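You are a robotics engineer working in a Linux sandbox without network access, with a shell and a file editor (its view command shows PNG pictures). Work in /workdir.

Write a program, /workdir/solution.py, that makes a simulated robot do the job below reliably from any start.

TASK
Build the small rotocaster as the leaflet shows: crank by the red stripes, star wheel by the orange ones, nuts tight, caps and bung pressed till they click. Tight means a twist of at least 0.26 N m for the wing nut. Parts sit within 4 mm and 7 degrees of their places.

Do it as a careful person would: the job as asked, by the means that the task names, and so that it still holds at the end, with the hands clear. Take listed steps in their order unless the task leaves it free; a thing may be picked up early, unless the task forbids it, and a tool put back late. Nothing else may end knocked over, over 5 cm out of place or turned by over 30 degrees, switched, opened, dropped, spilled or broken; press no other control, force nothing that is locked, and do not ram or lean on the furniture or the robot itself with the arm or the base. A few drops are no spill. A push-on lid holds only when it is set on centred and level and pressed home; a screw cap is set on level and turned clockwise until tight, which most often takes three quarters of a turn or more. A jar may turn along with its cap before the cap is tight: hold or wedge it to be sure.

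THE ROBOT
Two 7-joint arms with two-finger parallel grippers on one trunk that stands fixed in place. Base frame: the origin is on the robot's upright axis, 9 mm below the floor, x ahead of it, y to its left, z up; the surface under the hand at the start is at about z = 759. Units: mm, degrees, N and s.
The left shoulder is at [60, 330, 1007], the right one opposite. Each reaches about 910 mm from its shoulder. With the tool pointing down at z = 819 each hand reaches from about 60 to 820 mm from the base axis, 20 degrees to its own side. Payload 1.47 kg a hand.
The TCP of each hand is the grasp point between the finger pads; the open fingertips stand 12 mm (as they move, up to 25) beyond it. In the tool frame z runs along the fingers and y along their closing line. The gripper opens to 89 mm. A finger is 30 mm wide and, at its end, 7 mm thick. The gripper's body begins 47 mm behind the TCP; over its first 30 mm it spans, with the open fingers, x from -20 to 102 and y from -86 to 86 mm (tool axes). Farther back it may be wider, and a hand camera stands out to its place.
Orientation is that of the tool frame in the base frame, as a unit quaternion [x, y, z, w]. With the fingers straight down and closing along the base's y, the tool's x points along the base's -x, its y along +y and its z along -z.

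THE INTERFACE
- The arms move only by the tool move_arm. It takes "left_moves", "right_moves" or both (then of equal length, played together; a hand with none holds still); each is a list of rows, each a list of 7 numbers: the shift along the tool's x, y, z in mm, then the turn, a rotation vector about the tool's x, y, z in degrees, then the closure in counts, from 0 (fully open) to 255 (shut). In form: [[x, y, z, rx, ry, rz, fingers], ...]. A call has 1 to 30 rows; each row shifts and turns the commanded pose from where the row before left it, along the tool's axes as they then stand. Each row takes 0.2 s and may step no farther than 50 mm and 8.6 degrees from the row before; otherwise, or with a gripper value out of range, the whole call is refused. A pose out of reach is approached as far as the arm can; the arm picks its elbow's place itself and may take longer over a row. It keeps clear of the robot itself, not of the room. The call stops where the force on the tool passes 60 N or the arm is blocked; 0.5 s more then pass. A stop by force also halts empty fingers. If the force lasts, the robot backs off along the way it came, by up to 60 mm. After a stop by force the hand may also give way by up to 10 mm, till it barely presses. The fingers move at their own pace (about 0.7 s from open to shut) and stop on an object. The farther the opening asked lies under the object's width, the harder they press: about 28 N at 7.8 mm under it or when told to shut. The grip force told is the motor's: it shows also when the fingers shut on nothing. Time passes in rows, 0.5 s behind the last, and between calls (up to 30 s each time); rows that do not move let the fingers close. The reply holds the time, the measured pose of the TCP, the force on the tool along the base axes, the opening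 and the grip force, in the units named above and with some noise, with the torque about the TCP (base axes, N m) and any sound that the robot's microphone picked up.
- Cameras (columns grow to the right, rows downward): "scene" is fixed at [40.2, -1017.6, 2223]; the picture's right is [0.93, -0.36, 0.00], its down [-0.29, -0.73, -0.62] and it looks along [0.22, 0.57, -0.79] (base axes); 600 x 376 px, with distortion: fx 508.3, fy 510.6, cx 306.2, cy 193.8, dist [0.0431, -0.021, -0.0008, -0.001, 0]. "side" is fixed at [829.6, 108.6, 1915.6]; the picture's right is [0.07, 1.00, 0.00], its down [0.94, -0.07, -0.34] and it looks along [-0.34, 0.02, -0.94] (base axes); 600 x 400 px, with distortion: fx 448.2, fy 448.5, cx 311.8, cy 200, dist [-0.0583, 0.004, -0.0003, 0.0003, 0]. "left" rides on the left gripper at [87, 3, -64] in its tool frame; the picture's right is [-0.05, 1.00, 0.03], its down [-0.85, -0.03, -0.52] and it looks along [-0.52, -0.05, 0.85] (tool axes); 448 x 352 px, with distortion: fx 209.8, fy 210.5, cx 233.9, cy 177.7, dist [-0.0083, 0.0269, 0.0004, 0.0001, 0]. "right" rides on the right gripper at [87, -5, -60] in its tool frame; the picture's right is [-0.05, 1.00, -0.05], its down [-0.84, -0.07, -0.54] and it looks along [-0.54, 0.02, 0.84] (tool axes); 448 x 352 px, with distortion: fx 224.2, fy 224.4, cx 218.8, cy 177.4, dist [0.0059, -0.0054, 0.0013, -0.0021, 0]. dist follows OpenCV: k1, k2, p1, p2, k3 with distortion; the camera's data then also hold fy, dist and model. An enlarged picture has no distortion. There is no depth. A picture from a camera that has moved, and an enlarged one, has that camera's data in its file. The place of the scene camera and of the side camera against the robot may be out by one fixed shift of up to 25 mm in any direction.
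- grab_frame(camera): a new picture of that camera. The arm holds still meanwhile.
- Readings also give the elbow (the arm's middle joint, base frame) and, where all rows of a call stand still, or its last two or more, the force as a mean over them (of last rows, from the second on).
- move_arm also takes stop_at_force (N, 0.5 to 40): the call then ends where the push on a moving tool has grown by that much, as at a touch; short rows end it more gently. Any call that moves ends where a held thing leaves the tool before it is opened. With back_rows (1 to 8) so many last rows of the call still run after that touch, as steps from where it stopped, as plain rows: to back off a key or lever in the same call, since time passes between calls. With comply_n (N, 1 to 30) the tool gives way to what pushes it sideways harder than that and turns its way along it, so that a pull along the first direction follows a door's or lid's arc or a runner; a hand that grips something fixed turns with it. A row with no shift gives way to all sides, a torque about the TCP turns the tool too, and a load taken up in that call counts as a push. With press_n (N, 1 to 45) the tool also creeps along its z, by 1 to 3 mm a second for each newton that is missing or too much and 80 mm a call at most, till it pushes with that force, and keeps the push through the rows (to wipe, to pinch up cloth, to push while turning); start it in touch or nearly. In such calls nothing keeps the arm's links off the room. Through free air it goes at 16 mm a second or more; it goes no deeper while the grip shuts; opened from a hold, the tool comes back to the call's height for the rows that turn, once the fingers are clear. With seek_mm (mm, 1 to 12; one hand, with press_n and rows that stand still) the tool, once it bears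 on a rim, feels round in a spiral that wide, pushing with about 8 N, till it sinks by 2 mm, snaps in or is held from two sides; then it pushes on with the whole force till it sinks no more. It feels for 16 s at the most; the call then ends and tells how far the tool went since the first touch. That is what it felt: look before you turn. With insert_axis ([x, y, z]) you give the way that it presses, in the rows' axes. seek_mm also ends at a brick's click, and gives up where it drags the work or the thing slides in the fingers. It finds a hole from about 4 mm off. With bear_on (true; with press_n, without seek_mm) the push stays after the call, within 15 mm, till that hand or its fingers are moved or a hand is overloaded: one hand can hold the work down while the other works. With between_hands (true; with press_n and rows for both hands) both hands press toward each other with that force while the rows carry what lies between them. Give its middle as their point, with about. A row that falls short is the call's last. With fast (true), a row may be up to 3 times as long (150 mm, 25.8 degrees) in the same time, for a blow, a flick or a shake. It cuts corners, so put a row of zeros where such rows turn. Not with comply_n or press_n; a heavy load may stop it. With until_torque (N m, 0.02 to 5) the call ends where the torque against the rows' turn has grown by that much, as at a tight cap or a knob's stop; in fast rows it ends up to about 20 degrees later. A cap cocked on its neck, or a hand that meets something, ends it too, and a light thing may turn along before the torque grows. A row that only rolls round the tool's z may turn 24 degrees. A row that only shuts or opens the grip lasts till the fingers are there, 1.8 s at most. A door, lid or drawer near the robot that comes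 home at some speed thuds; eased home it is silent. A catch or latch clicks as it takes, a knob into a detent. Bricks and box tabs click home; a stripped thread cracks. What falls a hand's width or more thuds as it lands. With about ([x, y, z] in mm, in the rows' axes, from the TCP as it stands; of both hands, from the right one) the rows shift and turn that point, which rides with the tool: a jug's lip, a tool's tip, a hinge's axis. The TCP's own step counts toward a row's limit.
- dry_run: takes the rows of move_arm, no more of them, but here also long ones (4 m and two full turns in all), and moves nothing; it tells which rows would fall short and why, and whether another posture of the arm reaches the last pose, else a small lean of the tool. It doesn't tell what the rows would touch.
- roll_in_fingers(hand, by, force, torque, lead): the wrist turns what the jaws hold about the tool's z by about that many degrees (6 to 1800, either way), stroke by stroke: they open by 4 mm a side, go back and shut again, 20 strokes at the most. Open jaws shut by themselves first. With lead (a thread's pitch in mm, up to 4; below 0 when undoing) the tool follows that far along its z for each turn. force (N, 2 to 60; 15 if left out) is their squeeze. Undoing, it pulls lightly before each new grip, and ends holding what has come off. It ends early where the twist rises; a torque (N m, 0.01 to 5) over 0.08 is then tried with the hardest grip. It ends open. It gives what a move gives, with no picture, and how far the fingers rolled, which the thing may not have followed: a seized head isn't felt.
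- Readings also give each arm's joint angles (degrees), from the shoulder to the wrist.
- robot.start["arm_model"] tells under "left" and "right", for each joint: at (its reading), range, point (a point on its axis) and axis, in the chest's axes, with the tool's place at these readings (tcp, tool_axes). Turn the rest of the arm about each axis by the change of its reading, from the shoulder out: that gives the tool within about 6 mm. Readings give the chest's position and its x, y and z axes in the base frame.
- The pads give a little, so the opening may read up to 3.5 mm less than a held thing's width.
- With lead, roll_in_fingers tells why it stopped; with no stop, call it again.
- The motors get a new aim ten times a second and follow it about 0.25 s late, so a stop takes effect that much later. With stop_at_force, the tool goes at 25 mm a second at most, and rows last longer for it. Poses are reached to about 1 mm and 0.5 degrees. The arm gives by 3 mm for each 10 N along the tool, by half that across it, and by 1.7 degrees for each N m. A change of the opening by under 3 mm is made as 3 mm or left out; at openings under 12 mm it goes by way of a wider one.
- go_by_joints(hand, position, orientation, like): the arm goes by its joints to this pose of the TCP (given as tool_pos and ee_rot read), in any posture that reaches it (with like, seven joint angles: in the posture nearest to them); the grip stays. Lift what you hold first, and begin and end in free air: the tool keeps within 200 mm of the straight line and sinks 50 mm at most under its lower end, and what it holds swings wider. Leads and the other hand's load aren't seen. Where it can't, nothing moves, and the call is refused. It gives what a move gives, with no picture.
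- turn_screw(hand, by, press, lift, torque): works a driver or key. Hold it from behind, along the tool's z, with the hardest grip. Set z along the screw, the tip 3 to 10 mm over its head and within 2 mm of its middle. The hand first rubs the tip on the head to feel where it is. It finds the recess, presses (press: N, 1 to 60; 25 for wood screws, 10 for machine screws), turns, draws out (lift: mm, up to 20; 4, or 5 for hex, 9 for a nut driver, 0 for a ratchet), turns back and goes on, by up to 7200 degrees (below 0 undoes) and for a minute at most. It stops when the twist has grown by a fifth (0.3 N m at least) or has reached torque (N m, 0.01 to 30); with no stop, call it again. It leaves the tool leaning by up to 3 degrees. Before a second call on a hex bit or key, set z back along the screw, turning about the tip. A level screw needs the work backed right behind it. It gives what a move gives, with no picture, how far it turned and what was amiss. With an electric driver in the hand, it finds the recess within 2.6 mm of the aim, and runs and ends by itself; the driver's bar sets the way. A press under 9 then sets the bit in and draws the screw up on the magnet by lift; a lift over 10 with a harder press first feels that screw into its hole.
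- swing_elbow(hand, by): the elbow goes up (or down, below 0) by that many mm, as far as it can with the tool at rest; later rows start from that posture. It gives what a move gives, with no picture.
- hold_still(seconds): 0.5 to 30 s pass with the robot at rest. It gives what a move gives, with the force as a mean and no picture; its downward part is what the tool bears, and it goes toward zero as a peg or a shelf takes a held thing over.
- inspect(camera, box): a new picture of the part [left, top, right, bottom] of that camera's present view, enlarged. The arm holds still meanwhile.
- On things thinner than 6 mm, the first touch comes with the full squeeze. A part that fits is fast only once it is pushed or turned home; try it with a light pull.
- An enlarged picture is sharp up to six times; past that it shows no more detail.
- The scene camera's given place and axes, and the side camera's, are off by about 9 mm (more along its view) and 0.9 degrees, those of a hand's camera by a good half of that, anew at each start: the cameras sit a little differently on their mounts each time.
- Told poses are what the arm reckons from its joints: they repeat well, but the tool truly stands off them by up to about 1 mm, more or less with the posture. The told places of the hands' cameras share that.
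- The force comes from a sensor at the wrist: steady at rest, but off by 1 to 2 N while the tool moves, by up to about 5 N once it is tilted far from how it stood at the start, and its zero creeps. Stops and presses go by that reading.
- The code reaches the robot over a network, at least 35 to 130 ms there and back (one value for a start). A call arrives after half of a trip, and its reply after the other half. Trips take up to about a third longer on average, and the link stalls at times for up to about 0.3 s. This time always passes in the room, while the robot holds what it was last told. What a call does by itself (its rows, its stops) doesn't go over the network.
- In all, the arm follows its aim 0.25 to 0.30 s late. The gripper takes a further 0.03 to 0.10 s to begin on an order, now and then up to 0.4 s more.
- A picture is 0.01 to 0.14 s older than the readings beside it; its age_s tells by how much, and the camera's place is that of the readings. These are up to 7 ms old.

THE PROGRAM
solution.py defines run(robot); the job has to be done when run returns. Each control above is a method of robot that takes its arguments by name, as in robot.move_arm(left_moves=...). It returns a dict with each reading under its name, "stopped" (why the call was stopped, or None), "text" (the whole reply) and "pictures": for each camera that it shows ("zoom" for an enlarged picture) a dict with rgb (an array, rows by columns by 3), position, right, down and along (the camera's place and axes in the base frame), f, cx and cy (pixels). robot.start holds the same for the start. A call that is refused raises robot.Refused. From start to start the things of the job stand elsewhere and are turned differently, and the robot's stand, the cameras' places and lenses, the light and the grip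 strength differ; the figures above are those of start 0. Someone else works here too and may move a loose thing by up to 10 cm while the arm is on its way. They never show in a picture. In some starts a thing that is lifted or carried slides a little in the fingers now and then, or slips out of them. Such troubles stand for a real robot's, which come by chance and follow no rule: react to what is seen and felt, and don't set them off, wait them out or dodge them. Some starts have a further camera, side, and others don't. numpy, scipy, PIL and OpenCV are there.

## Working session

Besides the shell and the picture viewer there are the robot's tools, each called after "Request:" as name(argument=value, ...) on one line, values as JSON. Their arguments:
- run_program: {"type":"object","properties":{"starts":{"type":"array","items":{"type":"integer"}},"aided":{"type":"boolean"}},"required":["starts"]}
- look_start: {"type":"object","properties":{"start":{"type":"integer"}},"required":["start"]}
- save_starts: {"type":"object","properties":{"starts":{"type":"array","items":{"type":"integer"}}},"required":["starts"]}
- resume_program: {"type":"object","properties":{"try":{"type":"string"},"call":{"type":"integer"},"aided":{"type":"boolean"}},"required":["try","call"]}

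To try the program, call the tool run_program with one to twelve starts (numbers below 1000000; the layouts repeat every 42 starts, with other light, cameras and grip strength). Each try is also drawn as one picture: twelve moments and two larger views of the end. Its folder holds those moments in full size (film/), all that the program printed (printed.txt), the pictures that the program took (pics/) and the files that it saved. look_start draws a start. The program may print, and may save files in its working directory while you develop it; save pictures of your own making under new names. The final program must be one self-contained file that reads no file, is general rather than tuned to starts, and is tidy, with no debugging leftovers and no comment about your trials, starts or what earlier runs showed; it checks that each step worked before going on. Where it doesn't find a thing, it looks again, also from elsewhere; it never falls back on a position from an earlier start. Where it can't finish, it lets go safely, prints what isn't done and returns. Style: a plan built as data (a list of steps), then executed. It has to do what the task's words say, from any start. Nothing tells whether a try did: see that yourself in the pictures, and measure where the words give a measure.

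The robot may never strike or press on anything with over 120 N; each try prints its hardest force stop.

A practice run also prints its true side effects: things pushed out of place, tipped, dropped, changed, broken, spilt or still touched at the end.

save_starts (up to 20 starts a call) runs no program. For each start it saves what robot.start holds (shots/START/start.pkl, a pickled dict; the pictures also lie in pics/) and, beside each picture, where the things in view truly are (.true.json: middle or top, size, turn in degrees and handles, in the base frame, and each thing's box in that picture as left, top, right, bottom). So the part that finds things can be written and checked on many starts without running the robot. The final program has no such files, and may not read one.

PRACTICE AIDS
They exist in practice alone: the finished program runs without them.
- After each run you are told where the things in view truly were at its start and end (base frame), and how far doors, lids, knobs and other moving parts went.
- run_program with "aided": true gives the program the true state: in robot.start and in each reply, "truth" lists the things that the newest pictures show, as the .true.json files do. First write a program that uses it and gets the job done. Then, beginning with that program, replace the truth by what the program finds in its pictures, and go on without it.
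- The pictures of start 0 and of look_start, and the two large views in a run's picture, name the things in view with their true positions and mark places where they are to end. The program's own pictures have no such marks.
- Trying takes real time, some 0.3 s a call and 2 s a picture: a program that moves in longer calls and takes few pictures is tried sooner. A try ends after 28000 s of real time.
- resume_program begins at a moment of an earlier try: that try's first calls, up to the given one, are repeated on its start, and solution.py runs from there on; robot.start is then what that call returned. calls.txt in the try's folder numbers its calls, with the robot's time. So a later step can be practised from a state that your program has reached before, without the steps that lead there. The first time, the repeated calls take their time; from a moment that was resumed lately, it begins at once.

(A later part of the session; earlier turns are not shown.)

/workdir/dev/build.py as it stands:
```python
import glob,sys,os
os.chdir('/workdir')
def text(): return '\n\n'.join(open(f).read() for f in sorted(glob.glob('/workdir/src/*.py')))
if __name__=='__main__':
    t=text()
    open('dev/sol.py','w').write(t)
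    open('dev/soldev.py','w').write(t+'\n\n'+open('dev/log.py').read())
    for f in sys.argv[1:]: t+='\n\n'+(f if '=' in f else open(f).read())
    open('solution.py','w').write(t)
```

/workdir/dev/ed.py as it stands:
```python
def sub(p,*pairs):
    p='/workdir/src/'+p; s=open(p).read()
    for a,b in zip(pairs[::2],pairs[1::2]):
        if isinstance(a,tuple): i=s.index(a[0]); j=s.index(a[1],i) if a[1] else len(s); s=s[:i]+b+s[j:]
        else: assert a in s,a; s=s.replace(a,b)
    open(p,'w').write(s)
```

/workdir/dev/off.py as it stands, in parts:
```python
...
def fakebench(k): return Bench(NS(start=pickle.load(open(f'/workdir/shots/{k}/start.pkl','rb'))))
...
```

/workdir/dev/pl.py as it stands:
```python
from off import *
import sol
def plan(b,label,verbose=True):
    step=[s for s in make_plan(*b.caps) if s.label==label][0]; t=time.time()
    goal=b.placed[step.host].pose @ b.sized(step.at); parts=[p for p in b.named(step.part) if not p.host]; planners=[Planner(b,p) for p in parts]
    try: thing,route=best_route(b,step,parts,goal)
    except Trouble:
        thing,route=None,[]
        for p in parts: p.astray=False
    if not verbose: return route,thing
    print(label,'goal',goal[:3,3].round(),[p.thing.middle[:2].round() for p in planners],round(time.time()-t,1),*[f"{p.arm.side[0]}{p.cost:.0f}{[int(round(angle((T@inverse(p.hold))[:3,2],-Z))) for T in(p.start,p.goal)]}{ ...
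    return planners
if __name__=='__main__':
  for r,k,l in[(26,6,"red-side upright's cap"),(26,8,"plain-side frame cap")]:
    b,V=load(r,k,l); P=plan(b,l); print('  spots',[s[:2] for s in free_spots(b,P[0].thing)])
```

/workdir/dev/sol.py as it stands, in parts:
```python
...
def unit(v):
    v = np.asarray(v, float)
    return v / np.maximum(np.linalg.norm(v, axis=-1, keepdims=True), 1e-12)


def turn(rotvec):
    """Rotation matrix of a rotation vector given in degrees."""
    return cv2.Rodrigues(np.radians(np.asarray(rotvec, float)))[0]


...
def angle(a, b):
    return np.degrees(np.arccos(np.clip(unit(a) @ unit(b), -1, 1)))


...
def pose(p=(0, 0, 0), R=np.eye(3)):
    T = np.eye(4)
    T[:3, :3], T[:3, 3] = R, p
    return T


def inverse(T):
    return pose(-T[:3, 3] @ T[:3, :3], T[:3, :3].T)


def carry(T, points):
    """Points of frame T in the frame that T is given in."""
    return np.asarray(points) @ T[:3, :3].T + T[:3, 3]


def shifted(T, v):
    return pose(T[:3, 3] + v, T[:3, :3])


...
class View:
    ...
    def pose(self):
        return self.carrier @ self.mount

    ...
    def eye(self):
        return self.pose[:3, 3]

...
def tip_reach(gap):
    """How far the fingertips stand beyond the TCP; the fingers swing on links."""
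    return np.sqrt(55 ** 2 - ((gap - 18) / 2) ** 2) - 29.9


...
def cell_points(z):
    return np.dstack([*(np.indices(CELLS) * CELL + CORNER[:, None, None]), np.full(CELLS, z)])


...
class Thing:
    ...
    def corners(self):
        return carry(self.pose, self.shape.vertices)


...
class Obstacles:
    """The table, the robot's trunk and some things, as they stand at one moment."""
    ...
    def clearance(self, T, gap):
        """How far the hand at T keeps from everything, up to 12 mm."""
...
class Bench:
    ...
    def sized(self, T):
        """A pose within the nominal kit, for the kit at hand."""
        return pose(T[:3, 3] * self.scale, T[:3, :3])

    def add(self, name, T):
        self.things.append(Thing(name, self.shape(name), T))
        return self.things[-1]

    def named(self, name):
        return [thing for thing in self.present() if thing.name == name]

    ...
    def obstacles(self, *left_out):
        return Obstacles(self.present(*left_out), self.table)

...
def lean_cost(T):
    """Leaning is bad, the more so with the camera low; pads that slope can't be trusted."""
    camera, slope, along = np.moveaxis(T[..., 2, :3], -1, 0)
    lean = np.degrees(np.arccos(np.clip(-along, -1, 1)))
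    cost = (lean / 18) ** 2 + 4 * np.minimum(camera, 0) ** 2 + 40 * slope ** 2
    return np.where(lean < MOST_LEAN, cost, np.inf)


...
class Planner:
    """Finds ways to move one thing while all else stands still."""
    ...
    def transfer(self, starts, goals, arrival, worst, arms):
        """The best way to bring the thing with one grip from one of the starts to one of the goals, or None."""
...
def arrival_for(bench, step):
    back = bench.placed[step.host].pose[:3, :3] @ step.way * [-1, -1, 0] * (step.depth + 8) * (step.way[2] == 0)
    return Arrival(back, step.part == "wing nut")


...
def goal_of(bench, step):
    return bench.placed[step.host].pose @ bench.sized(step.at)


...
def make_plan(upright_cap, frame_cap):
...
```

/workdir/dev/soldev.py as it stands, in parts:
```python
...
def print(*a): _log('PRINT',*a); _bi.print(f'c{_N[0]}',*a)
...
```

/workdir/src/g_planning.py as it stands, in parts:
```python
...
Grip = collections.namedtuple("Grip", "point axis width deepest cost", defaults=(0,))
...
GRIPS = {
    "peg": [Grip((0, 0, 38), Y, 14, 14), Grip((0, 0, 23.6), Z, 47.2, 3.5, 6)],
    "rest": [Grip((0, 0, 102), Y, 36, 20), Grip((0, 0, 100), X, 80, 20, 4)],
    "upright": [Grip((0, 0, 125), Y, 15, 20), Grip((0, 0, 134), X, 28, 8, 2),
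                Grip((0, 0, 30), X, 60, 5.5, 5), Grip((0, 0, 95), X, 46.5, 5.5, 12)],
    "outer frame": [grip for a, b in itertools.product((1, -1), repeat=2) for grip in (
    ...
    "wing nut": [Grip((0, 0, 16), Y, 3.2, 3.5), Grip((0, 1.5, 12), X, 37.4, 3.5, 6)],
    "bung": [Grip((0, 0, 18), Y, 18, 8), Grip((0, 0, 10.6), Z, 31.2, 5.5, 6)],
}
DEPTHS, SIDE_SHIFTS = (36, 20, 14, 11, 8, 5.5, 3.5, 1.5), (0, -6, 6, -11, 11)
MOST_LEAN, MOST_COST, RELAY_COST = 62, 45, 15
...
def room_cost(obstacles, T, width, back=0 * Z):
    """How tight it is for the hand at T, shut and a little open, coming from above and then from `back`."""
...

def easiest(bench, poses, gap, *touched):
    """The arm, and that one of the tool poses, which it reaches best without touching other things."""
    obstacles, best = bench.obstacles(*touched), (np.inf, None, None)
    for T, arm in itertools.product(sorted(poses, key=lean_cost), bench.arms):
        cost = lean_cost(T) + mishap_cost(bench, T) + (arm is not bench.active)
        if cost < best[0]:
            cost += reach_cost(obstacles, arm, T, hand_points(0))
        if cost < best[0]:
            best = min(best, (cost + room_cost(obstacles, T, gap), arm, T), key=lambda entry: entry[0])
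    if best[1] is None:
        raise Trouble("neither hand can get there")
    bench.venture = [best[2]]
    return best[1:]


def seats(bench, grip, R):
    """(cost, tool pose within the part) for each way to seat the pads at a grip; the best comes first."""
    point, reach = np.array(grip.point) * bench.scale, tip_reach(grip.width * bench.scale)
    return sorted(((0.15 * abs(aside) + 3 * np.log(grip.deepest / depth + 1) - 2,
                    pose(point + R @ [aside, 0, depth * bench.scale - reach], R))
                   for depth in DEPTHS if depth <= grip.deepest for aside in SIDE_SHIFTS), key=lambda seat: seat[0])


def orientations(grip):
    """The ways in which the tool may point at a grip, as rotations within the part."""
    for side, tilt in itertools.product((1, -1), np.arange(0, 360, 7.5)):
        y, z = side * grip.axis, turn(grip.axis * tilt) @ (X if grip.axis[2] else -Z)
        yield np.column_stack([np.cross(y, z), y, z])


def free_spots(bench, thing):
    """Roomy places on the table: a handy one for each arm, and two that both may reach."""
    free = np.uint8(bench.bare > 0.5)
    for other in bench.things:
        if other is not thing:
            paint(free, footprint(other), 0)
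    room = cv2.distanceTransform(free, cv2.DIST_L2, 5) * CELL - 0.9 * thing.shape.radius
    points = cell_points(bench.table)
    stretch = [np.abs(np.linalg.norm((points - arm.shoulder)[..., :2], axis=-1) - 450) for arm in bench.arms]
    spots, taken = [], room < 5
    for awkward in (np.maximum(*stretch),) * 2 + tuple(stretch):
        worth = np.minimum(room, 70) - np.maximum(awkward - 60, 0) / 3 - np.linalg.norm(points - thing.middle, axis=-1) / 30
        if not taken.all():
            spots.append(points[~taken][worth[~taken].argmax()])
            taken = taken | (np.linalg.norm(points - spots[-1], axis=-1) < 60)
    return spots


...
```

```bash
cd /workdir/dev; cat plan_all.py; cat log.py; cat ed.py
```

```text
from pl import *
def truthbench(k):
    b=fakebench(k); tr=truth(k); bt=tr[0]; b.scale=bt['size'][0]/340; b.table=bt['foot_top_z'][0]
    for t in tr:
        sh=b.shape(t['name']); R=turn(Z*t['yaw'])@turn(X*90*(t['tilt']>45)); T=pose(np.array(t['centre'])-R@sh.middle,R)
        if t['name']=='board': T[2,3]=b.table
        elif t['foot_top_z'][0]<b.table+3: T[2,3]+=b.table-carry(T,sh.vertices)[:,2].min()
        b.add(t['name'],T)
    b.placed['board']=b.things[0]; u=sorted(b.named('upright'),key=lambda t:t.middle[1]); d=unit(u[1].middle-u[0].middle)
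    r=b.add('rack',pose([*(u[0].middle-30*b.scale*d)[:2],b.table],turn(Z*heading(d)))); b.add('bung',r.pose@b.sized(IN_RACK[2][1]))
    P=cell_points(0); b.bare=np.float32((P[...,0]>230)&(P[...,0]<1000)&(abs(P[...,1])<720))
    b.add('leaflet',pose([max(750,carry(b.things[0].pose,b.things[0].shape.vertices)[:,0].max()+40),b.things[0].middle[1]+60,b.table]))
    b.caps=("blue cap","black cap")[::1 if k%2 else -1]
    return b
if __name__=='__main__':
  for k in sys.argv[1:]:
    b=load(*map(int,k.split(':')),'peg')[0] if ':' in k else truthbench(int(k)); o=[]; t0=time.time()
    for s in make_plan(*b.caps):
        if s.label in b.placed: continue
        host=b.placed[s.host]; goal=host.pose@b.sized(s.at)
        if all(t.host for t in b.named(s.part)): b.placed[s.label]=b.add(s.part,goal); b.placed[s.label].host=host; continue
        t1=time.time(); r,t=plan(b,s.label,False)
        ln=lambda p,T:round(angle((T@inverse(p.hold))[:3,2],-Z))
        d=lambda p:f"{p.arm.side[0]}{p.cost:.0f}({ln(p,p.start)},{ln(p,p.goal)})".replace('(0,0)','')
        if not r or route_cost(r)>9: o.append(f"{s.part[:3]}:"+('>'.join(map(d,r)) or 'NONE')+f'[{time.time()-t1:.0f}s]')
        t=t or [t for t in b.named(s.part) if not t.host][0]
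        t.pose,t.host=goal,host; b.placed[s.label]=t
        if r: b.active=r[-1].arm
    print(k,round(time.time()-t0),' '.join(o),flush=True)
import pickle,time as _t,traceback as _tb,os as _os,re as _re,builtins as _bi
_T0=_t.time(); _V=[]; _S=[]; _N=[0]
def _log(*a):
    with open('log.txt','a') as f: _bi.print(f'[{_t.time()-_T0:.0f}s c{_N[0]} p{len(_V)}]',*[round(float(x),2) if isinstance(x,(float,np.floating)) else x for x in a],file=f)
def print(*a): _log('PRINT',*a); _bi.print(f'c{_N[0]}',*a)
np.set_printoptions(precision=2,suppress=True,linewidth=200)
class _Robot:
    def __init__(s,r,start): s.r=r; s.start=start; s.Refused=r.Refused
    def __getattr__(s,n):
        def f(**k):
            if _os.path.exists('/workdir/STOP') or _t.time()-_T0>_LIMIT: raise RuntimeError('stopped')
            try: o=getattr(s.r,n)(**k)
            except s.Refused as e: _log(' REFUSED',n,str(e)[:200]); raise
            _N[0]+=1
            with open('texts.txt','a') as g: _bi.print(_N[0],n,{a:b for a,b in k.items() if 'moves' not in a},'\n',o['text'],file=g)
            if n in('grab_frame','inspect'): return o
            side=k.get('hand') or ('left' if 'left_moves' in k else 'right')
            known=('left_','right_','chest','clock','text','pictures','stopped','left joints','right joints','truth','hardest','stops so')
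            extra={a:str(v)[:170] for a,v in o.items() if not a.startswith(known)}
            opt={a:b for a,b in k.items() if 'moves' not in a and a not in('hand','insert_axis','position','like','orientation','about')}
            if o.get('stopped') or extra or 'press_n' in opt or 'until_torque' in opt or n!='move_arm':
                _log('  ',n[:4],side[0],opt,'->',(o.get('stopped') or '')[:110],extra or '',np.array(o[side+'_tool_pos']),'F',np.array(o[side+'_contact_force']),'M',np.array(o[side+'_moment']),'g',o[side+'_finger_gap'])
            return o
        return f
def _keep(rgb):
    with open('rgb.bin','ab') as f:
        data=cv2.imencode('.png',rgb.round().clip(0,255).astype(np.uint8))[1].tobytes(); at=f.tell(); f.write(data); return at,len(data)
_pic=Arm.picture
def _picture(self,window=None):
    v=_pic(self,window); v.number=len(_V)
    _V.append(dict(name='wide' if window is None else 'zoom',side=self.side,K=v.K,rgb=_keep(v.rgb),carrier=v.carrier,told=v.told,jacobian=v.jacobian,mount=self.told_mount,cal=self.mount,gap=self.gap,things=[(t.name,t.pose) for t in _B[0].things],hold=self.hold if self.load else None,fits=[]))
    return v
Arm.picture=_picture
def _note(tag,thing,T,U,view):
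    d=_V[view.number]; d['fits'].append((thing.name,T,U)); p=carry(T,thing.shape.middle); R=view.carrier[:3,:3]
    _log('   '+tag,thing.name,((carry(U@inverse(T),p)-p)@R).round(1),(rotvec(U@inverse(T))@R).round(1),'sup',support(thing.shape,U,[view],_B[0].screens(thing)))
def _wrap(name):
    def deco(g):
        f=globals()[name]; globals()[name]=lambda *a,**k: g(f,*a,**k)
    return deco
_look=Arm.look; _L=[None]
def _look2(self,*a): _L[0]=_look(self,*a); return _L[0]
Arm.look=_look2
@_wrap('sight')
def _(f,b,arm,t,*a):
    r=f(b,arm,t,*a); _note('sight',t,t.pose,r[0],_L[0]); return r
@_wrap('fit_in_hand')
def _(f,b,arm,v,*a):
    T=v.carrier@arm.hold
    try: return f(b,arm,v,*a)
    finally: _note('hand',arm.load,T,v.carrier@arm.hold,v)
@_wrap('host_in')
def _(f,b,v,host,place):
    U=f(b,v,host,place); v and _note('host',host,host.pose,U,v[0]); return U
@_wrap('feel_in')
def _(f,*a):
    r=f(*a); _log('  SHORT',r); return r
@_wrap('twist')
def _(f,b,nut,by,pace,**k):
    r=f(b,nut,by,pace,**k); a=b.active; _log(' TWIST',by,pace,k,r,'h',nut_height(nut),'yaw',heading(a.tool[:3,0]),a.twist,a.gap); return r
@_wrap('take')
def _(f,b,t,p):
    _log(' take',t.name,p.arm.side,p.cost,[int(round(angle((T@inverse(p.hold))[:3,2],-Z))) for T in(p.start,p.goal)],'w',p.width,t.middle.round()); return f(b,t,p)
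@_wrap('set_down')
def _(f,b,arm,T): _log(' set_down',T[:3,3].round()); return f(b,arm,T)
@_wrap('examine')
def _(f,b,t,*a):
    T=t.pose; r=f(b,t,*a); _log(' examine',t.name,r,t.middle.round(1),t.pose[2,:3])
    for d in _V[-3:]: d['fits'].append((t.name,T,t.pose))
    return r
@_wrap('candidates')
def _(f,b,n,v,thorough=False):
    th=thorough; r=f(b,n,v,th)
    if th or _S: _log(' cand',n,th,*[(round(float(s),2),T[:3,3].round().astype(int).tolist()) for s,T in r[:4]])
    return r
@_wrap('seen_in_place')
def _(f,b,step,views,proud):
    t=b.placed[step.label]; T=t.pose
    r=f(b,step,views,proud)
    for v in views: _V[v.number]['fits'].append((t.name,T,t.pose))
    _log('  CHECK',len(views),bool(r),_M[0].round(1)); return r
@_wrap('sweep')
def _(f,arm): _log('  SWEEP'); f(arm)
_M=[0]
@_wrap('offset_from_place')
def _(f,*a): _M[0]=f(*a); return _M[0]
@_wrap('carry_out')
def _(f,b,step):
    i=_CO[0]; _CO[0]+=1
    if RESUME and i<_AT[0]: return True
    if step.label==UNTIL: raise RuntimeError('until')
    _AT[0]=i; _state(b,step.label); return f(b,step)
@_wrap('put_in')
def _(f,b,step):
    f(b,step); _state(b)
@_wrap('draw_out')
def _(f,arm,*a):
    f(arm,*a); _log('  DRAW fast',arm.load.fast)
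@_wrap('take_bearings')
def _(f,b,k):
    r=f(b,k); _log('  BEARINGS',bool(r),b.scale,b.placed['board'].pose[:3,3] if b.placed else '',*[twist_between(a.told_mount,a.mount).round(1) for a in b.arms],*[a.joint_errors for a in b.arms]); return r
@_wrap('recover')
def _(f,b):
    f(b); _state(b)
@_wrap('survey')
def _(f,b):
    if not RESUME: f(b); _log('surveyed',b.scale,b.table,missing(b))
@_wrap('read_leaflet')
def _(f,b):
    if not RESUME:
        b.caps=f(b); _log('leaflet',b.caps)
        leaf=b.named('leaflet')[0]; v=b.active.look(leaf.corners[:8],1.05); _V[-1]['name']='leaflet'
    return b.caps
@_wrap('blue_spread')
def _(f,*a):
    r=f(*a); _log(' blue',r); return r
_B=[None]; _AT=[0]; _CO=[0]
class _P(pickle.Pickler):
    def persistent_id(s,o):
        if isinstance(o,_Robot): return 'robot'
        if isinstance(o,Shape): return 'shape'
        if isinstance(o,View): return 'view'
        if isinstance(o,type) and o.__name__ in('Bench','Arm','Thing','Step'): return o.__name__
class _U(pickle.Unpickler):
    def persistent_load(s,i): return globals().get(i) if i[0].isupper() else None
def _state(b,label=''):
    import io,zlib; f=io.BytesIO(); sh,b.shapes=b.shapes,{}; _P(f).dump(b); b.shapes=sh
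    _S.append(dict(label=label,step=_AT[0],bench=zlib.compress(f.getvalue(),1),scale=b.scale,table=b.table,call=_N[0],pic=len(_V)))
    _log('== STATE',label) if label else _log('  (state)')
def _thaw(s,fresh):
    import io,zlib; b=_U(io.BytesIO(zlib.decompress(s['bench']))).load()
    b.__dict__={**fresh.__dict__,**b.__dict__}
    for t in b.things:
        t.shape=b.shape(t.name); t.__dict__={**Thing(t.name,t.shape,t.pose).__dict__,**t.__dict__}
    for a,o in zip(b.arms,fresh.arms): a.robot,a.lens=o.robot,o.lens; a.__dict__={**o.__dict__,**a.__dict__}
    return b
_run=run; _init=Bench.__init__
def _init2(self,robot):
    _init(self,robot); _B[0]=self
    if RESUME:
        s=[s for s in pickle.load(open(f'/workdir/runs/{RESUME[0]}/states.pkl','rb')) if s['call']==RESUME[1]][-1]
        self.__dict__=_thaw(s,self).__dict__; _N[0]=s['call']; _AT[0]=s['step']
Bench.__init__=_init2
RESUME=UNTIL=None; _LIMIT=3000
def run(robot):
    start=pickle.load(open(f'/workdir/runs/{RESUME[0]}/start.pkl','rb')) if RESUME else robot.start
    pickle.dump(dict(start),open('start.pkl','wb'))
    try: _run(_Robot(robot,start))
    except Exception: _log(_tb.format_exc()); print(_tb.format_exc()[-120:])
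    finally:
        _state(_B[0],'end'); pickle.dump((_V,_S),open('data.pkl','wb')); pickle.dump(_S,open('states.pkl','wb')); print('real',round(_t.time()-_T0),'cpu',round(_t.process_time()),'pics',len(_V))
def sub(p,*pairs):
    p='/workdir/src/'+p; s=open(p).read()
    for a,b in zip(pairs[::2],pairs[1::2]):
        if isinstance(a,tuple): i=s.index(a[0]); j=s.index(a[1],i) if a[1] else len(s); s=s[:i]+b+s[j:]
        else: assert a in s,a; s=s.replace(a,b)
    open(p,'w').write(s)
```

```bash
cd /workdir/dev; cat > reach.py <<'E'
from pl import *
def built(x,y,yaw,scale,table,upto=None):
    b=fakebench(0); b.scale,b.table=scale,table; b.caps=("blue cap","black cap")
    b.placed['board']=b.add('board',pose([x,y,table],turn(Z*yaw)))
    P=cell_points(0); b.bare=np.float32((P[...,0]>300)&(P[...,0]<1000)&(abs(P[...,1])<720))
    b.add('leaflet',pose([b.things[0].corners[:,0].max()+45,y,table]))
    for s in make_plan(*b.caps):
        if s.label in b.placed: continue
        t=b.add(s.part,goal_of(b,s))
        yield b,s,t
        t.host,t.place=b.placed[s.host],b.sized(s.at); b.placed[s.label]=t
if __name__=='__main__':
  for x,y,sc,tb in eval(sys.argv[1]):
    for yaw in range(0,360,45):
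        o=[]
        for b,s,t in built(x,y,yaw,sc,tb):
            p=Planner.__new__(Planner); p.bench,p.thing,p.obstacles,p.known=b,t,b.obstacles(t),{}; p.itself=Obstacles([Thing(t.name,t.shape,np.eye(4))],-np.inf)
            r=p.transfer([t.pose],[t.pose],arrival_for(b,s),np.inf,b.arms)
            if not r or r.cost>14: o.append(f"{s.label[:18]}:{round(r.cost) if r else 'NONE'}")
        print(x,y,yaw,*o,flush=True)
E
(timeout 550 python3 reach.py "[(640,0,1.07,757)]" > /tmp/a.txt &  timeout 550 python3 reach.py "[(390,0,1.07,745)]" > /tmp/b.txt; wait); cat /tmp/a.txt /tmp/b.txt
```

```text
640 0 0 crank:15 first wing nut:NONE
640 0 45 crank:NONE first wing nut:NONE
640 0 90
640 0 135 second wing nut:NONE
640 0 180 second wing nut:NONE
640 0 225 second wing nut:NONE
640 0 270
640 0 315 first wing nut:NONE
390 0 0
390 0 45
390 0 90
390 0 135
390 0 180
390 0 225
390 0 270
390 0 315
```

```bash
cd /workdir/dev; cp -r ../src /tmp/src_037; cat > e.py <<'E'
from ed import sub
sub('g_planning.py',
'''    "bung": [Grip((0, 0, 18), Y, 18, 8), Grip((0, 0, 10.6), Z, 31.2, 5.5, 6)],
''','''    "bung": [Grip((0, 0, 18), Y, 18, 8), Grip((0, 0, 10.6), Z, 31.2, 5.5, 6)],
    "board": [Grip((x, y, 39), X, 37.6, 5.5) for x in (-130.1, 130.1) for y in (-42, 42)],
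''',
'''def easiest(bench, poses, gap, *touched):
    """The arm, and that one of the tool poses, which it reaches best without touching other things."""
''','''def level_back(T, length):
    """The level shift that takes the tool at T backward by so much."""
    return -length * unit(T[:3, 2] * [1, 1, 0])


def easiest(bench, poses, gap, *touched, run_up=0):
    """The arm, and that one of the tool poses, which it reaches best without touching other things."""
''',
'''            best = min(best, (cost + room_cost(obstacles, T, gap), arm, T), key=lambda entry: entry[0])
''','''            cost += room_cost(obstacles, T, gap, level_back(T, run_up))
            best = min(best, (cost, arm, T), key=lambda entry: entry[0])
''',
'''    free = np.uint8(bench.bare > 0.5)
''','''    free = cv2.morphologyEx(np.uint8(bench.bare > 0.5), cv2.MORPH_CLOSE, np.ones((5, 5)))
''')
E
python3 e.py; python3 build.py log.py >/dev/null 2>&1 || (cd ..; python3 dev/build.py dev/log.py); cat > drag.py <<'E'
from reach import *
for x,y,sc,tb in eval(sys.argv[1]):
    for yaw in range(0,360,30):
        o=[]
        for b,s,t in built(x,y,yaw,sc,tb):
            if s.label in('crank','second wing nut'):
                b.things.remove(t); B=b.placed['board']; t0=time.time()
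                poses=[B.pose@seat for grip in GRIPS['board'] for R in orientations(grip) for _,seat in seats(b,grip,R)[:4]]
                try:
                    arm,T=easiest(b,poses,37.6*sc+6,run_up=60); o.append(f"{arm.side[0]} lean {angle(T[:3,2],-Z):.0f} cam {T[2,0]:.1f} tip {(carry(inverse(B.pose)@T,Z*tip_reach(38))/sc).round()} room {b.obstacles().clearance(T,37.6*sc+10):.1f} {time.time()-t0:.0f}s")
                except Trouble: o.append('NONE')
                b.things.append(t)
        print(x,y,yaw,*o,flush=True)
E
(timeout 550 python3 drag.py "[(640,0,1.07,757)]" > /tmp/a.txt 2>&1 &  timeout 550 python3 drag.py "[(620,20,.93,745)]" > /tmp/b.txt 2>&1; wait); cat /tmp/a.txt /tmp/b.txt
```

```text
640 0 0 NONE NONE
640 0 30 NONE NONE
640 0 60 NONE NONE
640 0 90 NONE NONE
640 0 120 NONE NONE
640 0 150 NONE NONE
640 0 180 NONE NONE
640 0 210 NONE NONE
640 0 240 NONE NONE
640 0 270 NONE NONE
640 0 300 NONE NONE
640 0 330 NONE NONE
620 20 0 l lean 52 cam 0.8 tip [-130.   34.   41.] room 2.6 3s l lean 52 cam 0.8 tip [-130.   34.   41.] room 2.6 3s
620 20 30 r lean 53 cam 0.8 tip [-130.   34.   41.] room 2.6 3s r lean 53 cam 0.8 tip [-130.   34.   41.] room 2.6 3s
620 20 60 r lean 52 cam 0.8 tip [-130.   34.   41.] room 2.6 3s r lean 52 cam 0.8 tip [-130.   34.   41.] room 2.6 3s
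620 20 90 l lean 52 cam 0.8 tip [-130.   34.   41.] room 2.6 3s l lean 52 cam 0.8 tip [-130.   34.   41.] room 2.6 3s
620 20 120 l lean 52 cam 0.8 tip [-130.   34.   41.] room 2.6 3s l lean 52 cam 0.8 tip [-130.   34.   41.] room 2.6 4s
620 20 150 r lean 53 cam 0.8 tip [-130.   34.   41.] room 2.6 3s r lean 53 cam 0.8 tip [-130.   34.   41.] room 2.6 3s
620 20 180 r lean 52 cam 0.8 tip [130.  34.  41.] room 2.5 3s r lean 52 cam 0.8 tip [130.  34.  41.] room 2.5 3s
620 20 210 r lean 52 cam 0.8 tip [130.  34.  41.] room 2.5 3s r lean 52 cam 0.8 tip [130.  34.  41.] room 2.5 3s
620 20 240 r lean 52 cam 0.8 tip [130. -34.  41.] room 2.5 3s r lean 52 cam 0.8 tip [130. -34.  41.] room 2.5 3s
620 20 270 r lean 52 cam 0.8 tip [-130.  -34.   41.] room 2.6 3s r lean 52 cam 0.8 tip [-130.  -34.   41.] room 2.6 3s
620 20 300 l lean 52 cam 0.8 tip [-130.  -34.   41.] room 2.6 3s l lean 52 cam 0.8 tip [-130.  -34.   41.] room 2.6 3s
620 20 330 l lean 52 cam 0.8 tip [-130.   34.   41.] room 2.6 3s l lean 52 cam 0.8 tip [-130.   34.   41.] room 2.6 3s
```

```bash
cd /workdir/dev; cat > drag2.py <<'E'
from reach import *
for sc in (.93,1,1.08):
  for b,s,t in built(640,0,0,sc,750):
    if s.label=='second wing nut':
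        b.things.remove(t); B=b.placed['board']; O=b.obstacles(b.named('leaflet')[0])
        for grip in [Grip((x,y,39),X,37.6,5.5) for x in(-130.1,130.1) for y in(42,-42)]+[Grip((x,0,z),Y,w,5.5) for x in(-130.1,130.1) for z,w in((52,60),(62,60))]:
            o=[]
            for R in orientations(grip):
                if lean_cost(B.pose@pose(R=R))<np.inf and R[2,0]>=0:
                    c=min((room_cost(O,B.pose@seat,grip.width*sc+6,level_back(B.pose@seat,60)),i) for i,(_,seat) in enumerate(seats(b,grip,R)))
                    T=B.pose@seats(b,grip,R)[0][1]
                    lim=min((Obstacles([u],-np.inf).clearance(T,grip.width*sc+6),u.name[:5]) for u in b.things)
                    o.append(f"{angle(R[:,2],-Z):.0f}:{c[0]:.1f}/{c[1]}" if c[0]<np.inf else '')
            print(sc,grip.point,*o)
        break
E
python3 drag2.py
```

```text
0.93 (-130.1, 42, 39)           60:1.0/5 52:1.0/7      
0.93 (-130.1, -42, 39)        52:1.0/7 60:1.0/5         
0.93 (130.1, 42, 39)           60:1.0/5 52:1.0/7      
0.93 (130.1, -42, 39)        52:1.0/7 60:1.0/5         
0.93 (-130.1, 0, 52)           60:1.0/9 52:1.0/9 45:1.0/9 38:1.0/9    
0.93 (-130.1, 0, 62)           60:0.6/14 52:0.6/14 45:0.5/14 38:0.9/14 30:0.4/10   
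0.93 (130.1, 0, 52)                  
0.93 (130.1, 0, 62)                  
1 (-130.1, 42, 39)                  
1 (-130.1, -42, 39)                  
1 (130.1, 42, 39)                  
1 (130.1, -42, 39)                  
1 (-130.1, 0, 52)           60:1.0/9 52:1.0/9 45:1.0/9 38:1.0/9    
1 (-130.1, 0, 62)           60:0.5/14 52:0.5/14 45:0.4/14 38:0.3/14 30:0.4/10 22:0.0/13  
1 (130.1, 0, 52)                  
1 (130.1, 0, 62)                  
1.08 (-130.1, 42, 39)                  
1.08 (-130.1, -42, 39)                  
1.08 (130.1, 42, 39)                  
1.08 (130.1, -42, 39)                  
1.08 (-130.1, 0, 52)           60:1.0/5 52:1.0/14  38:2.3/9    
1.08 (-130.1, 0, 62)           60:0.4/14 52:0.4/14 45:0.3/14 38:0.2/14 30:0.3/10   
1.08 (130.1, 0, 52)                  
1.08 (130.1, 0, 62)                  
```

```bash
cd /workdir/dev; sed -i 's/run_up=60/run_up=85/' drag.py; (timeout 550 python3 drag.py "[(640,0,1.08,757)]" > /tmp/a.txt 2>&1 &  timeout 550 python3 drag.py "[(660,-40,1,745)]" > /tmp/b.txt 2>&1; wait); cat /tmp/a.txt /tmp/b.txt
```

```text
640 0 0 NONE NONE
640 0 30 NONE NONE
640 0 60 NONE NONE
640 0 90 NONE NONE
640 0 120 NONE NONE
640 0 150 NONE NONE
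640 0 180 NONE NONE
640 0 210 NONE NONE
640 0 240 NONE NONE
640 0 270 NONE NONE
640 0 300 NONE NONE
640 0 330 NONE NONE
660 -40 0 NONE NONE
660 -40 30 NONE NONE
660 -40 60 NONE NONE
660 -40 90 NONE NONE
660 -40 120 NONE NONE
660 -40 150 NONE NONE
660 -40 180 NONE NONE
660 -40 210 NONE NONE
660 -40 240 NONE NONE
660 -40 270 NONE NONE
660 -40 300 NONE NONE
660 -40 330 NONE NONE
```

```bash
cd /workdir/dev; cat > drag2.py <<'E'
from reach import *
for sc in (1,1.08):
  for b,s,t in built(640,0,0,sc,750):
    if s.label=='second wing nut':
        b.things.remove(t); B=b.placed['board']
        for grip in [Grip((-130.1,42,39),X,37.6,5.5)]:
            for R in orientations(grip):
                if lean_cost(B.pose@pose(R=R))<np.inf and R[2,0]>=0 and R[1,2]<-.6:
                  for _,seat in seats(b,grip,R)[:8:2]:
                    T=B.pose@seat; back=level_back(T,85); w=grip.width*sc+6
                    lim=[min((round(Obstacles([u],-np.inf).clearance(shifted(T,o),w+6),1),u.name[:5]) for u in b.things) for o in (0*Z,back,back+35*Z,back+80*Z)]
                    print(sc,round(angle(R[:,2],-Z)),(carry(seat,Z*tip_reach(38))/sc).round(),*[f'{a} {n}' for a,n in lim])
        break
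E
python3 drag2.py
```

```text
1 60 [-130.   37.   36.] -1.9 board 12 batte 12 batte 12 batte
1 60 [-130.   40.   31.] -3.1 board 12 batte 12 batte 12 batte
1 60 [-130.   43.   27.] -7.4 board 12 batte 12 batte 12 batte
1 60 [-130.   42.   32.] -2.1 board 12 batte 12 batte 12 batte
1 52 [-130.   38.   36.] -1.2 board 12 batte 12 batte 12 batte
1 52 [-130.   41.   31.] -1.9 board 12 batte 12 batte 12 batte
1 52 [-130.   44.   27.] -5.9 board 12 batte 12 batte 12 batte
1 52 [-130.   43.   32.] -0.7 board 12 batte 12 batte 12 batte
1 45 [-130.   38.   35.] -0.2 board 12 batte 12 batte 12 batte
1 45 [-130.   42.   31.] -0.4 board 12 batte 12 batte 12 batte
1 45 [-130.   46.   27.] -4.0 board 12 batte 12 batte 12 batte
1 45 [-130.   44.   32.] -1.0 board 12 batte 12 batte 12 batte
1 38 [-130.   39.   35.] 0.0 blue  12 batte 12 batte 12 batte
1 38 [-130.   43.   31.] -1.4 board 12 batte 12 batte 12 batte
1 38 [-130.   47.   28.] -1.7 board 12 batte 12 batte 12 batte
1 38 [-130.   45.   33.] -1.0 board 12 batte 12 batte 12 batte
1.08 60 [-130.   37.   36.] -0.9 board 12 batte 12 batte 12 batte
1.08 60 [-130.   40.   31.] -1.8 board 12 batte 12 batte 12 batte
1.08 60 [-130.   42.   27.] -6.1 board 12 batte 12 batte 12 batte
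1.08 60 [-130.   42.   32.] -0.7 board 12 batte 12 batte 12 batte
1.08 52 [-130.   37.   36.] -0.2 board 12 batte 12 batte 12 batte
1.08 52 [-130.   41.   31.] -0.6 board 12 batte 12 batte 12 batte
1.08 52 [-130.   44.   27.] -4.6 board 12 batte 12 batte 12 batte
1.08 52 [-130.   42.   32.] -0.7 board 12 batte 12 batte 12 batte
1.08 45 [-130.   38.   35.] 0.0 outer 12 batte 12 batte 12 batte
1.08 45 [-130.   42.   31.] -0.8 board 12 batte 12 batte 12 batte
1.08 45 [-130.   45.   28.] -2.7 board 12 batte 12 batte 12 batte
1.08 45 [-130.   43.   32.] -2.0 board 12 batte 12 batte 12 batte
1.08 38 [-130.   39.   34.] 0.0 blue  5.7 outer 12 batte 12 batte
1.08 38 [-130.   43.   31.] -1.7 board 4.3 outer 12 batte 12 batte
1.08 38 [-130.   47.   28.] -0.4 board 8.2 outer 12 batte 12 batte
1.08 38 [-130.   44.   33.] 0.0 blue  5.6 outer 12 batte 12 batte
```

```bash
cd /workdir/dev; cat > e.py <<'E'
from ed import sub
sub('g_planning.py','''[Grip((x, y, 39), X, 37.6, 5.5) for x in (-130.1, 130.1) for y in (-42, 42)]''','''[Grip((x, y, 45), X, 37.6, 5.5) for x in (-130.1, 130.1) for y in (-36, 36)]''')
E
python3 e.py; cd ..; python3 dev/build.py dev/log.py; cd dev; sed -i 's/\[:4\]\]/[:1]]/; s/run_up=85/run_up=80/' drag.py; (timeout 550 python3 drag.py "[(640,0,1.08,757)]" > /tmp/a.txt 2>&1 &  timeout 550 python3 drag.py "[(660,-40,.93,745)]" > /tmp/b.txt 2>&1; wait); cat /tmp/a.txt /tmp/b.txt | cut -c1-140
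```

```text
640 0 0 NONE NONE
640 0 30 NONE NONE
640 0 60 NONE NONE
640 0 90 NONE NONE
640 0 120 NONE NONE
640 0 150 NONE NONE
640 0 180 NONE NONE
640 0 210 NONE NONE
640 0 240 NONE NONE
640 0 270 NONE NONE
640 0 300 NONE NONE
640 0 330 NONE NONE
660 -40 0 r lean 52 cam 0.8 tip [-130.  -32.   42.] room 3.4 1s r lean 52 cam 0.8 tip [-130.  -32.   42.] room 3.4 1s
660 -40 30 l lean 53 cam 0.8 tip [130.  32.  42.] room 3.3 1s l lean 53 cam 0.8 tip [130.  32.  42.] room 3.3 1s
660 -40 60 r lean 52 cam 0.8 tip [-130.   32.   42.] room 3.4 1s r lean 52 cam 0.8 tip [-130.   32.   42.] room 3.4 1s
660 -40 90 l lean 52 cam 0.8 tip [-130.   32.   42.] room 3.4 1s l lean 52 cam 0.8 tip [-130.   32.   42.] room 3.4 1s
660 -40 120 l lean 52 cam 0.8 tip [130.  32.  42.] room 3.3 1s l lean 52 cam 0.8 tip [130.  32.  42.] room 3.3 1s
660 -40 150 r lean 53 cam 0.8 tip [-130.   32.   42.] room 3.4 1s r lean 53 cam 0.8 tip [-130.   32.   42.] room 3.4 1s
660 -40 180 l lean 52 cam 0.8 tip [130. -32.  42.] room 3.3 1s l lean 52 cam 0.8 tip [130. -32.  42.] room 3.3 1s
660 -40 210 l lean 52 cam 0.8 tip [-130.  -32.   42.] room 3.4 1s l lean 52 cam 0.8 tip [-130.  -32.   42.] room 3.4 1s
660 -40 240 r lean 52 cam 0.8 tip [130. -32.  42.] room 3.3 1s r lean 52 cam 0.8 tip [130. -32.  42.] room 3.3 1s
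660 -40 270 r lean 52 cam 0.8 tip [-130.  -32.   42.] room 3.4 1s r lean 52 cam 0.8 tip [-130.  -32.   42.] room 3.4 1s
660 -40 300 l lean 52 cam 0.8 tip [-130.  -32.   42.] room 3.4 1s l lean 52 cam 0.8 tip [-130.  -32.   42.] room 3.4 1s
660 -40 330 l lean 52 cam 0.8 tip [-130.   32.   42.] room 3.4 1s l lean 52 cam 0.8 tip [-130.   32.   42.] room 3.4 1s
```

```bash
cd /workdir/dev; cat > drag2.py <<'E'
from reach import *
for sc in (1,1.08):
  for b,s,t in built(640,0,0,sc,750):
    if s.label=='second wing nut':
        b.things.remove(t); B=b.placed['board']
        for grip in [Grip((-130.1,y,z),X,37.6,5.5) for y,z in((36,45),(42,44),(45,43.5))]:
            for R in orientations(grip):
                if lean_cost(B.pose@pose(R=R))<np.inf and R[2,0]>=0 and R[1,2]<-.75:
                  for _,seat in seats(b,grip,R)[:1]:
                    T=B.pose@seat; back=level_back(T,85); w=grip.width*sc+6
                    lim=[min((round(Obstacles([u],-np.inf).clearance(shifted(T,o),g),1),u.name[:5]) for u in b.things) for o,g in ((0*Z,w),(0*Z,w+6),(back+80*Z,w+6))]
                    print(sc,round(angle(R[:,2],-Z)),(carry(seat,Z*tip_reach(38))/sc).round(),*[f'{a} {n}' for a,n in lim])
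        break
E
python3 drag2.py
```

```text
1 60 [-130.   31.   42.] 0.0 outer 0.0 outer 12 batte
1 52 [-130.   32.   42.] 0.0 outer 0.0 outer 12 batte
1 60 [-130.   37.   41.] 0.0 outer 0.0 outer 12 batte
1 52 [-130.   38.   41.] 0.0 outer 0.0 outer 12 batte
1 60 [-130.   40.   41.] 0.0 outer 0.0 outer 12 batte
1 52 [-130.   41.   40.] 0.0 outer 0.0 outer 12 batte
1.08 60 [-130.   31.   42.] 0.0 outer 0.0 outer 12 batte
1.08 52 [-130.   31.   42.] 0.0 outer 0.0 outer 12 batte
1.08 60 [-130.   37.   41.] 0.0 outer 0.0 outer 12 batte
1.08 52 [-130.   37.   41.] 0.0 outer 0.0 outer 12 batte
1.08 60 [-130.   40.   41.] 0.0 outer 0.0 outer 12 batte
1.08 52 [-130.   40.   40.] 0.0 outer 0.0 outer 12 batte
```

```bash
cd /workdir/dev; sed -i 's/poses=\[B.pose@seat for/poses=[B.pose@seat@pose(R=turn(Z*roll)) for roll in(-12,12) for/' drag.py; (timeout 550 python3 drag.py "[(640,0,1.08,757)]" > /tmp/a.txt 2>&1 &  timeout 550 python3 drag.py "[(660,-40,1,745),(620,0,.93,745)]" > /tmp/b.txt 2>&1; wait); cat /tmp/a.txt /tmp/b.txt | cut -c1-70
```

```text
640 0 0 NONE NONE
640 0 30 NONE NONE
640 0 60 NONE NONE
640 0 90 NONE NONE
640 0 120 NONE NONE
640 0 150 NONE NONE
640 0 180 NONE NONE
640 0 210 NONE NONE
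640 0 240 NONE NONE
640 0 270 NONE NONE
640 0 300 NONE NONE
640 0 330 NONE NONE
660 -40 0 NONE NONE
660 -40 30 NONE NONE
660 -40 60 NONE NONE
660 -40 90 NONE NONE
660 -40 120 NONE NONE
660 -40 150 NONE NONE
660 -40 180 NONE NONE
660 -40 210 NONE NONE
660 -40 240 NONE NONE
660 -40 270 NONE NONE
660 -40 300 NONE NONE
660 -40 330 NONE NONE
620 0 0 NONE NONE
620 0 30 NONE NONE
620 0 60 NONE NONE
620 0 90 NONE NONE
620 0 120 NONE NONE
620 0 150 NONE NONE
620 0 180 NONE NONE
620 0 210 NONE NONE
620 0 240 NONE NONE
620 0 270 NONE NONE
620 0 300 NONE NONE
620 0 330 NONE NONE
```

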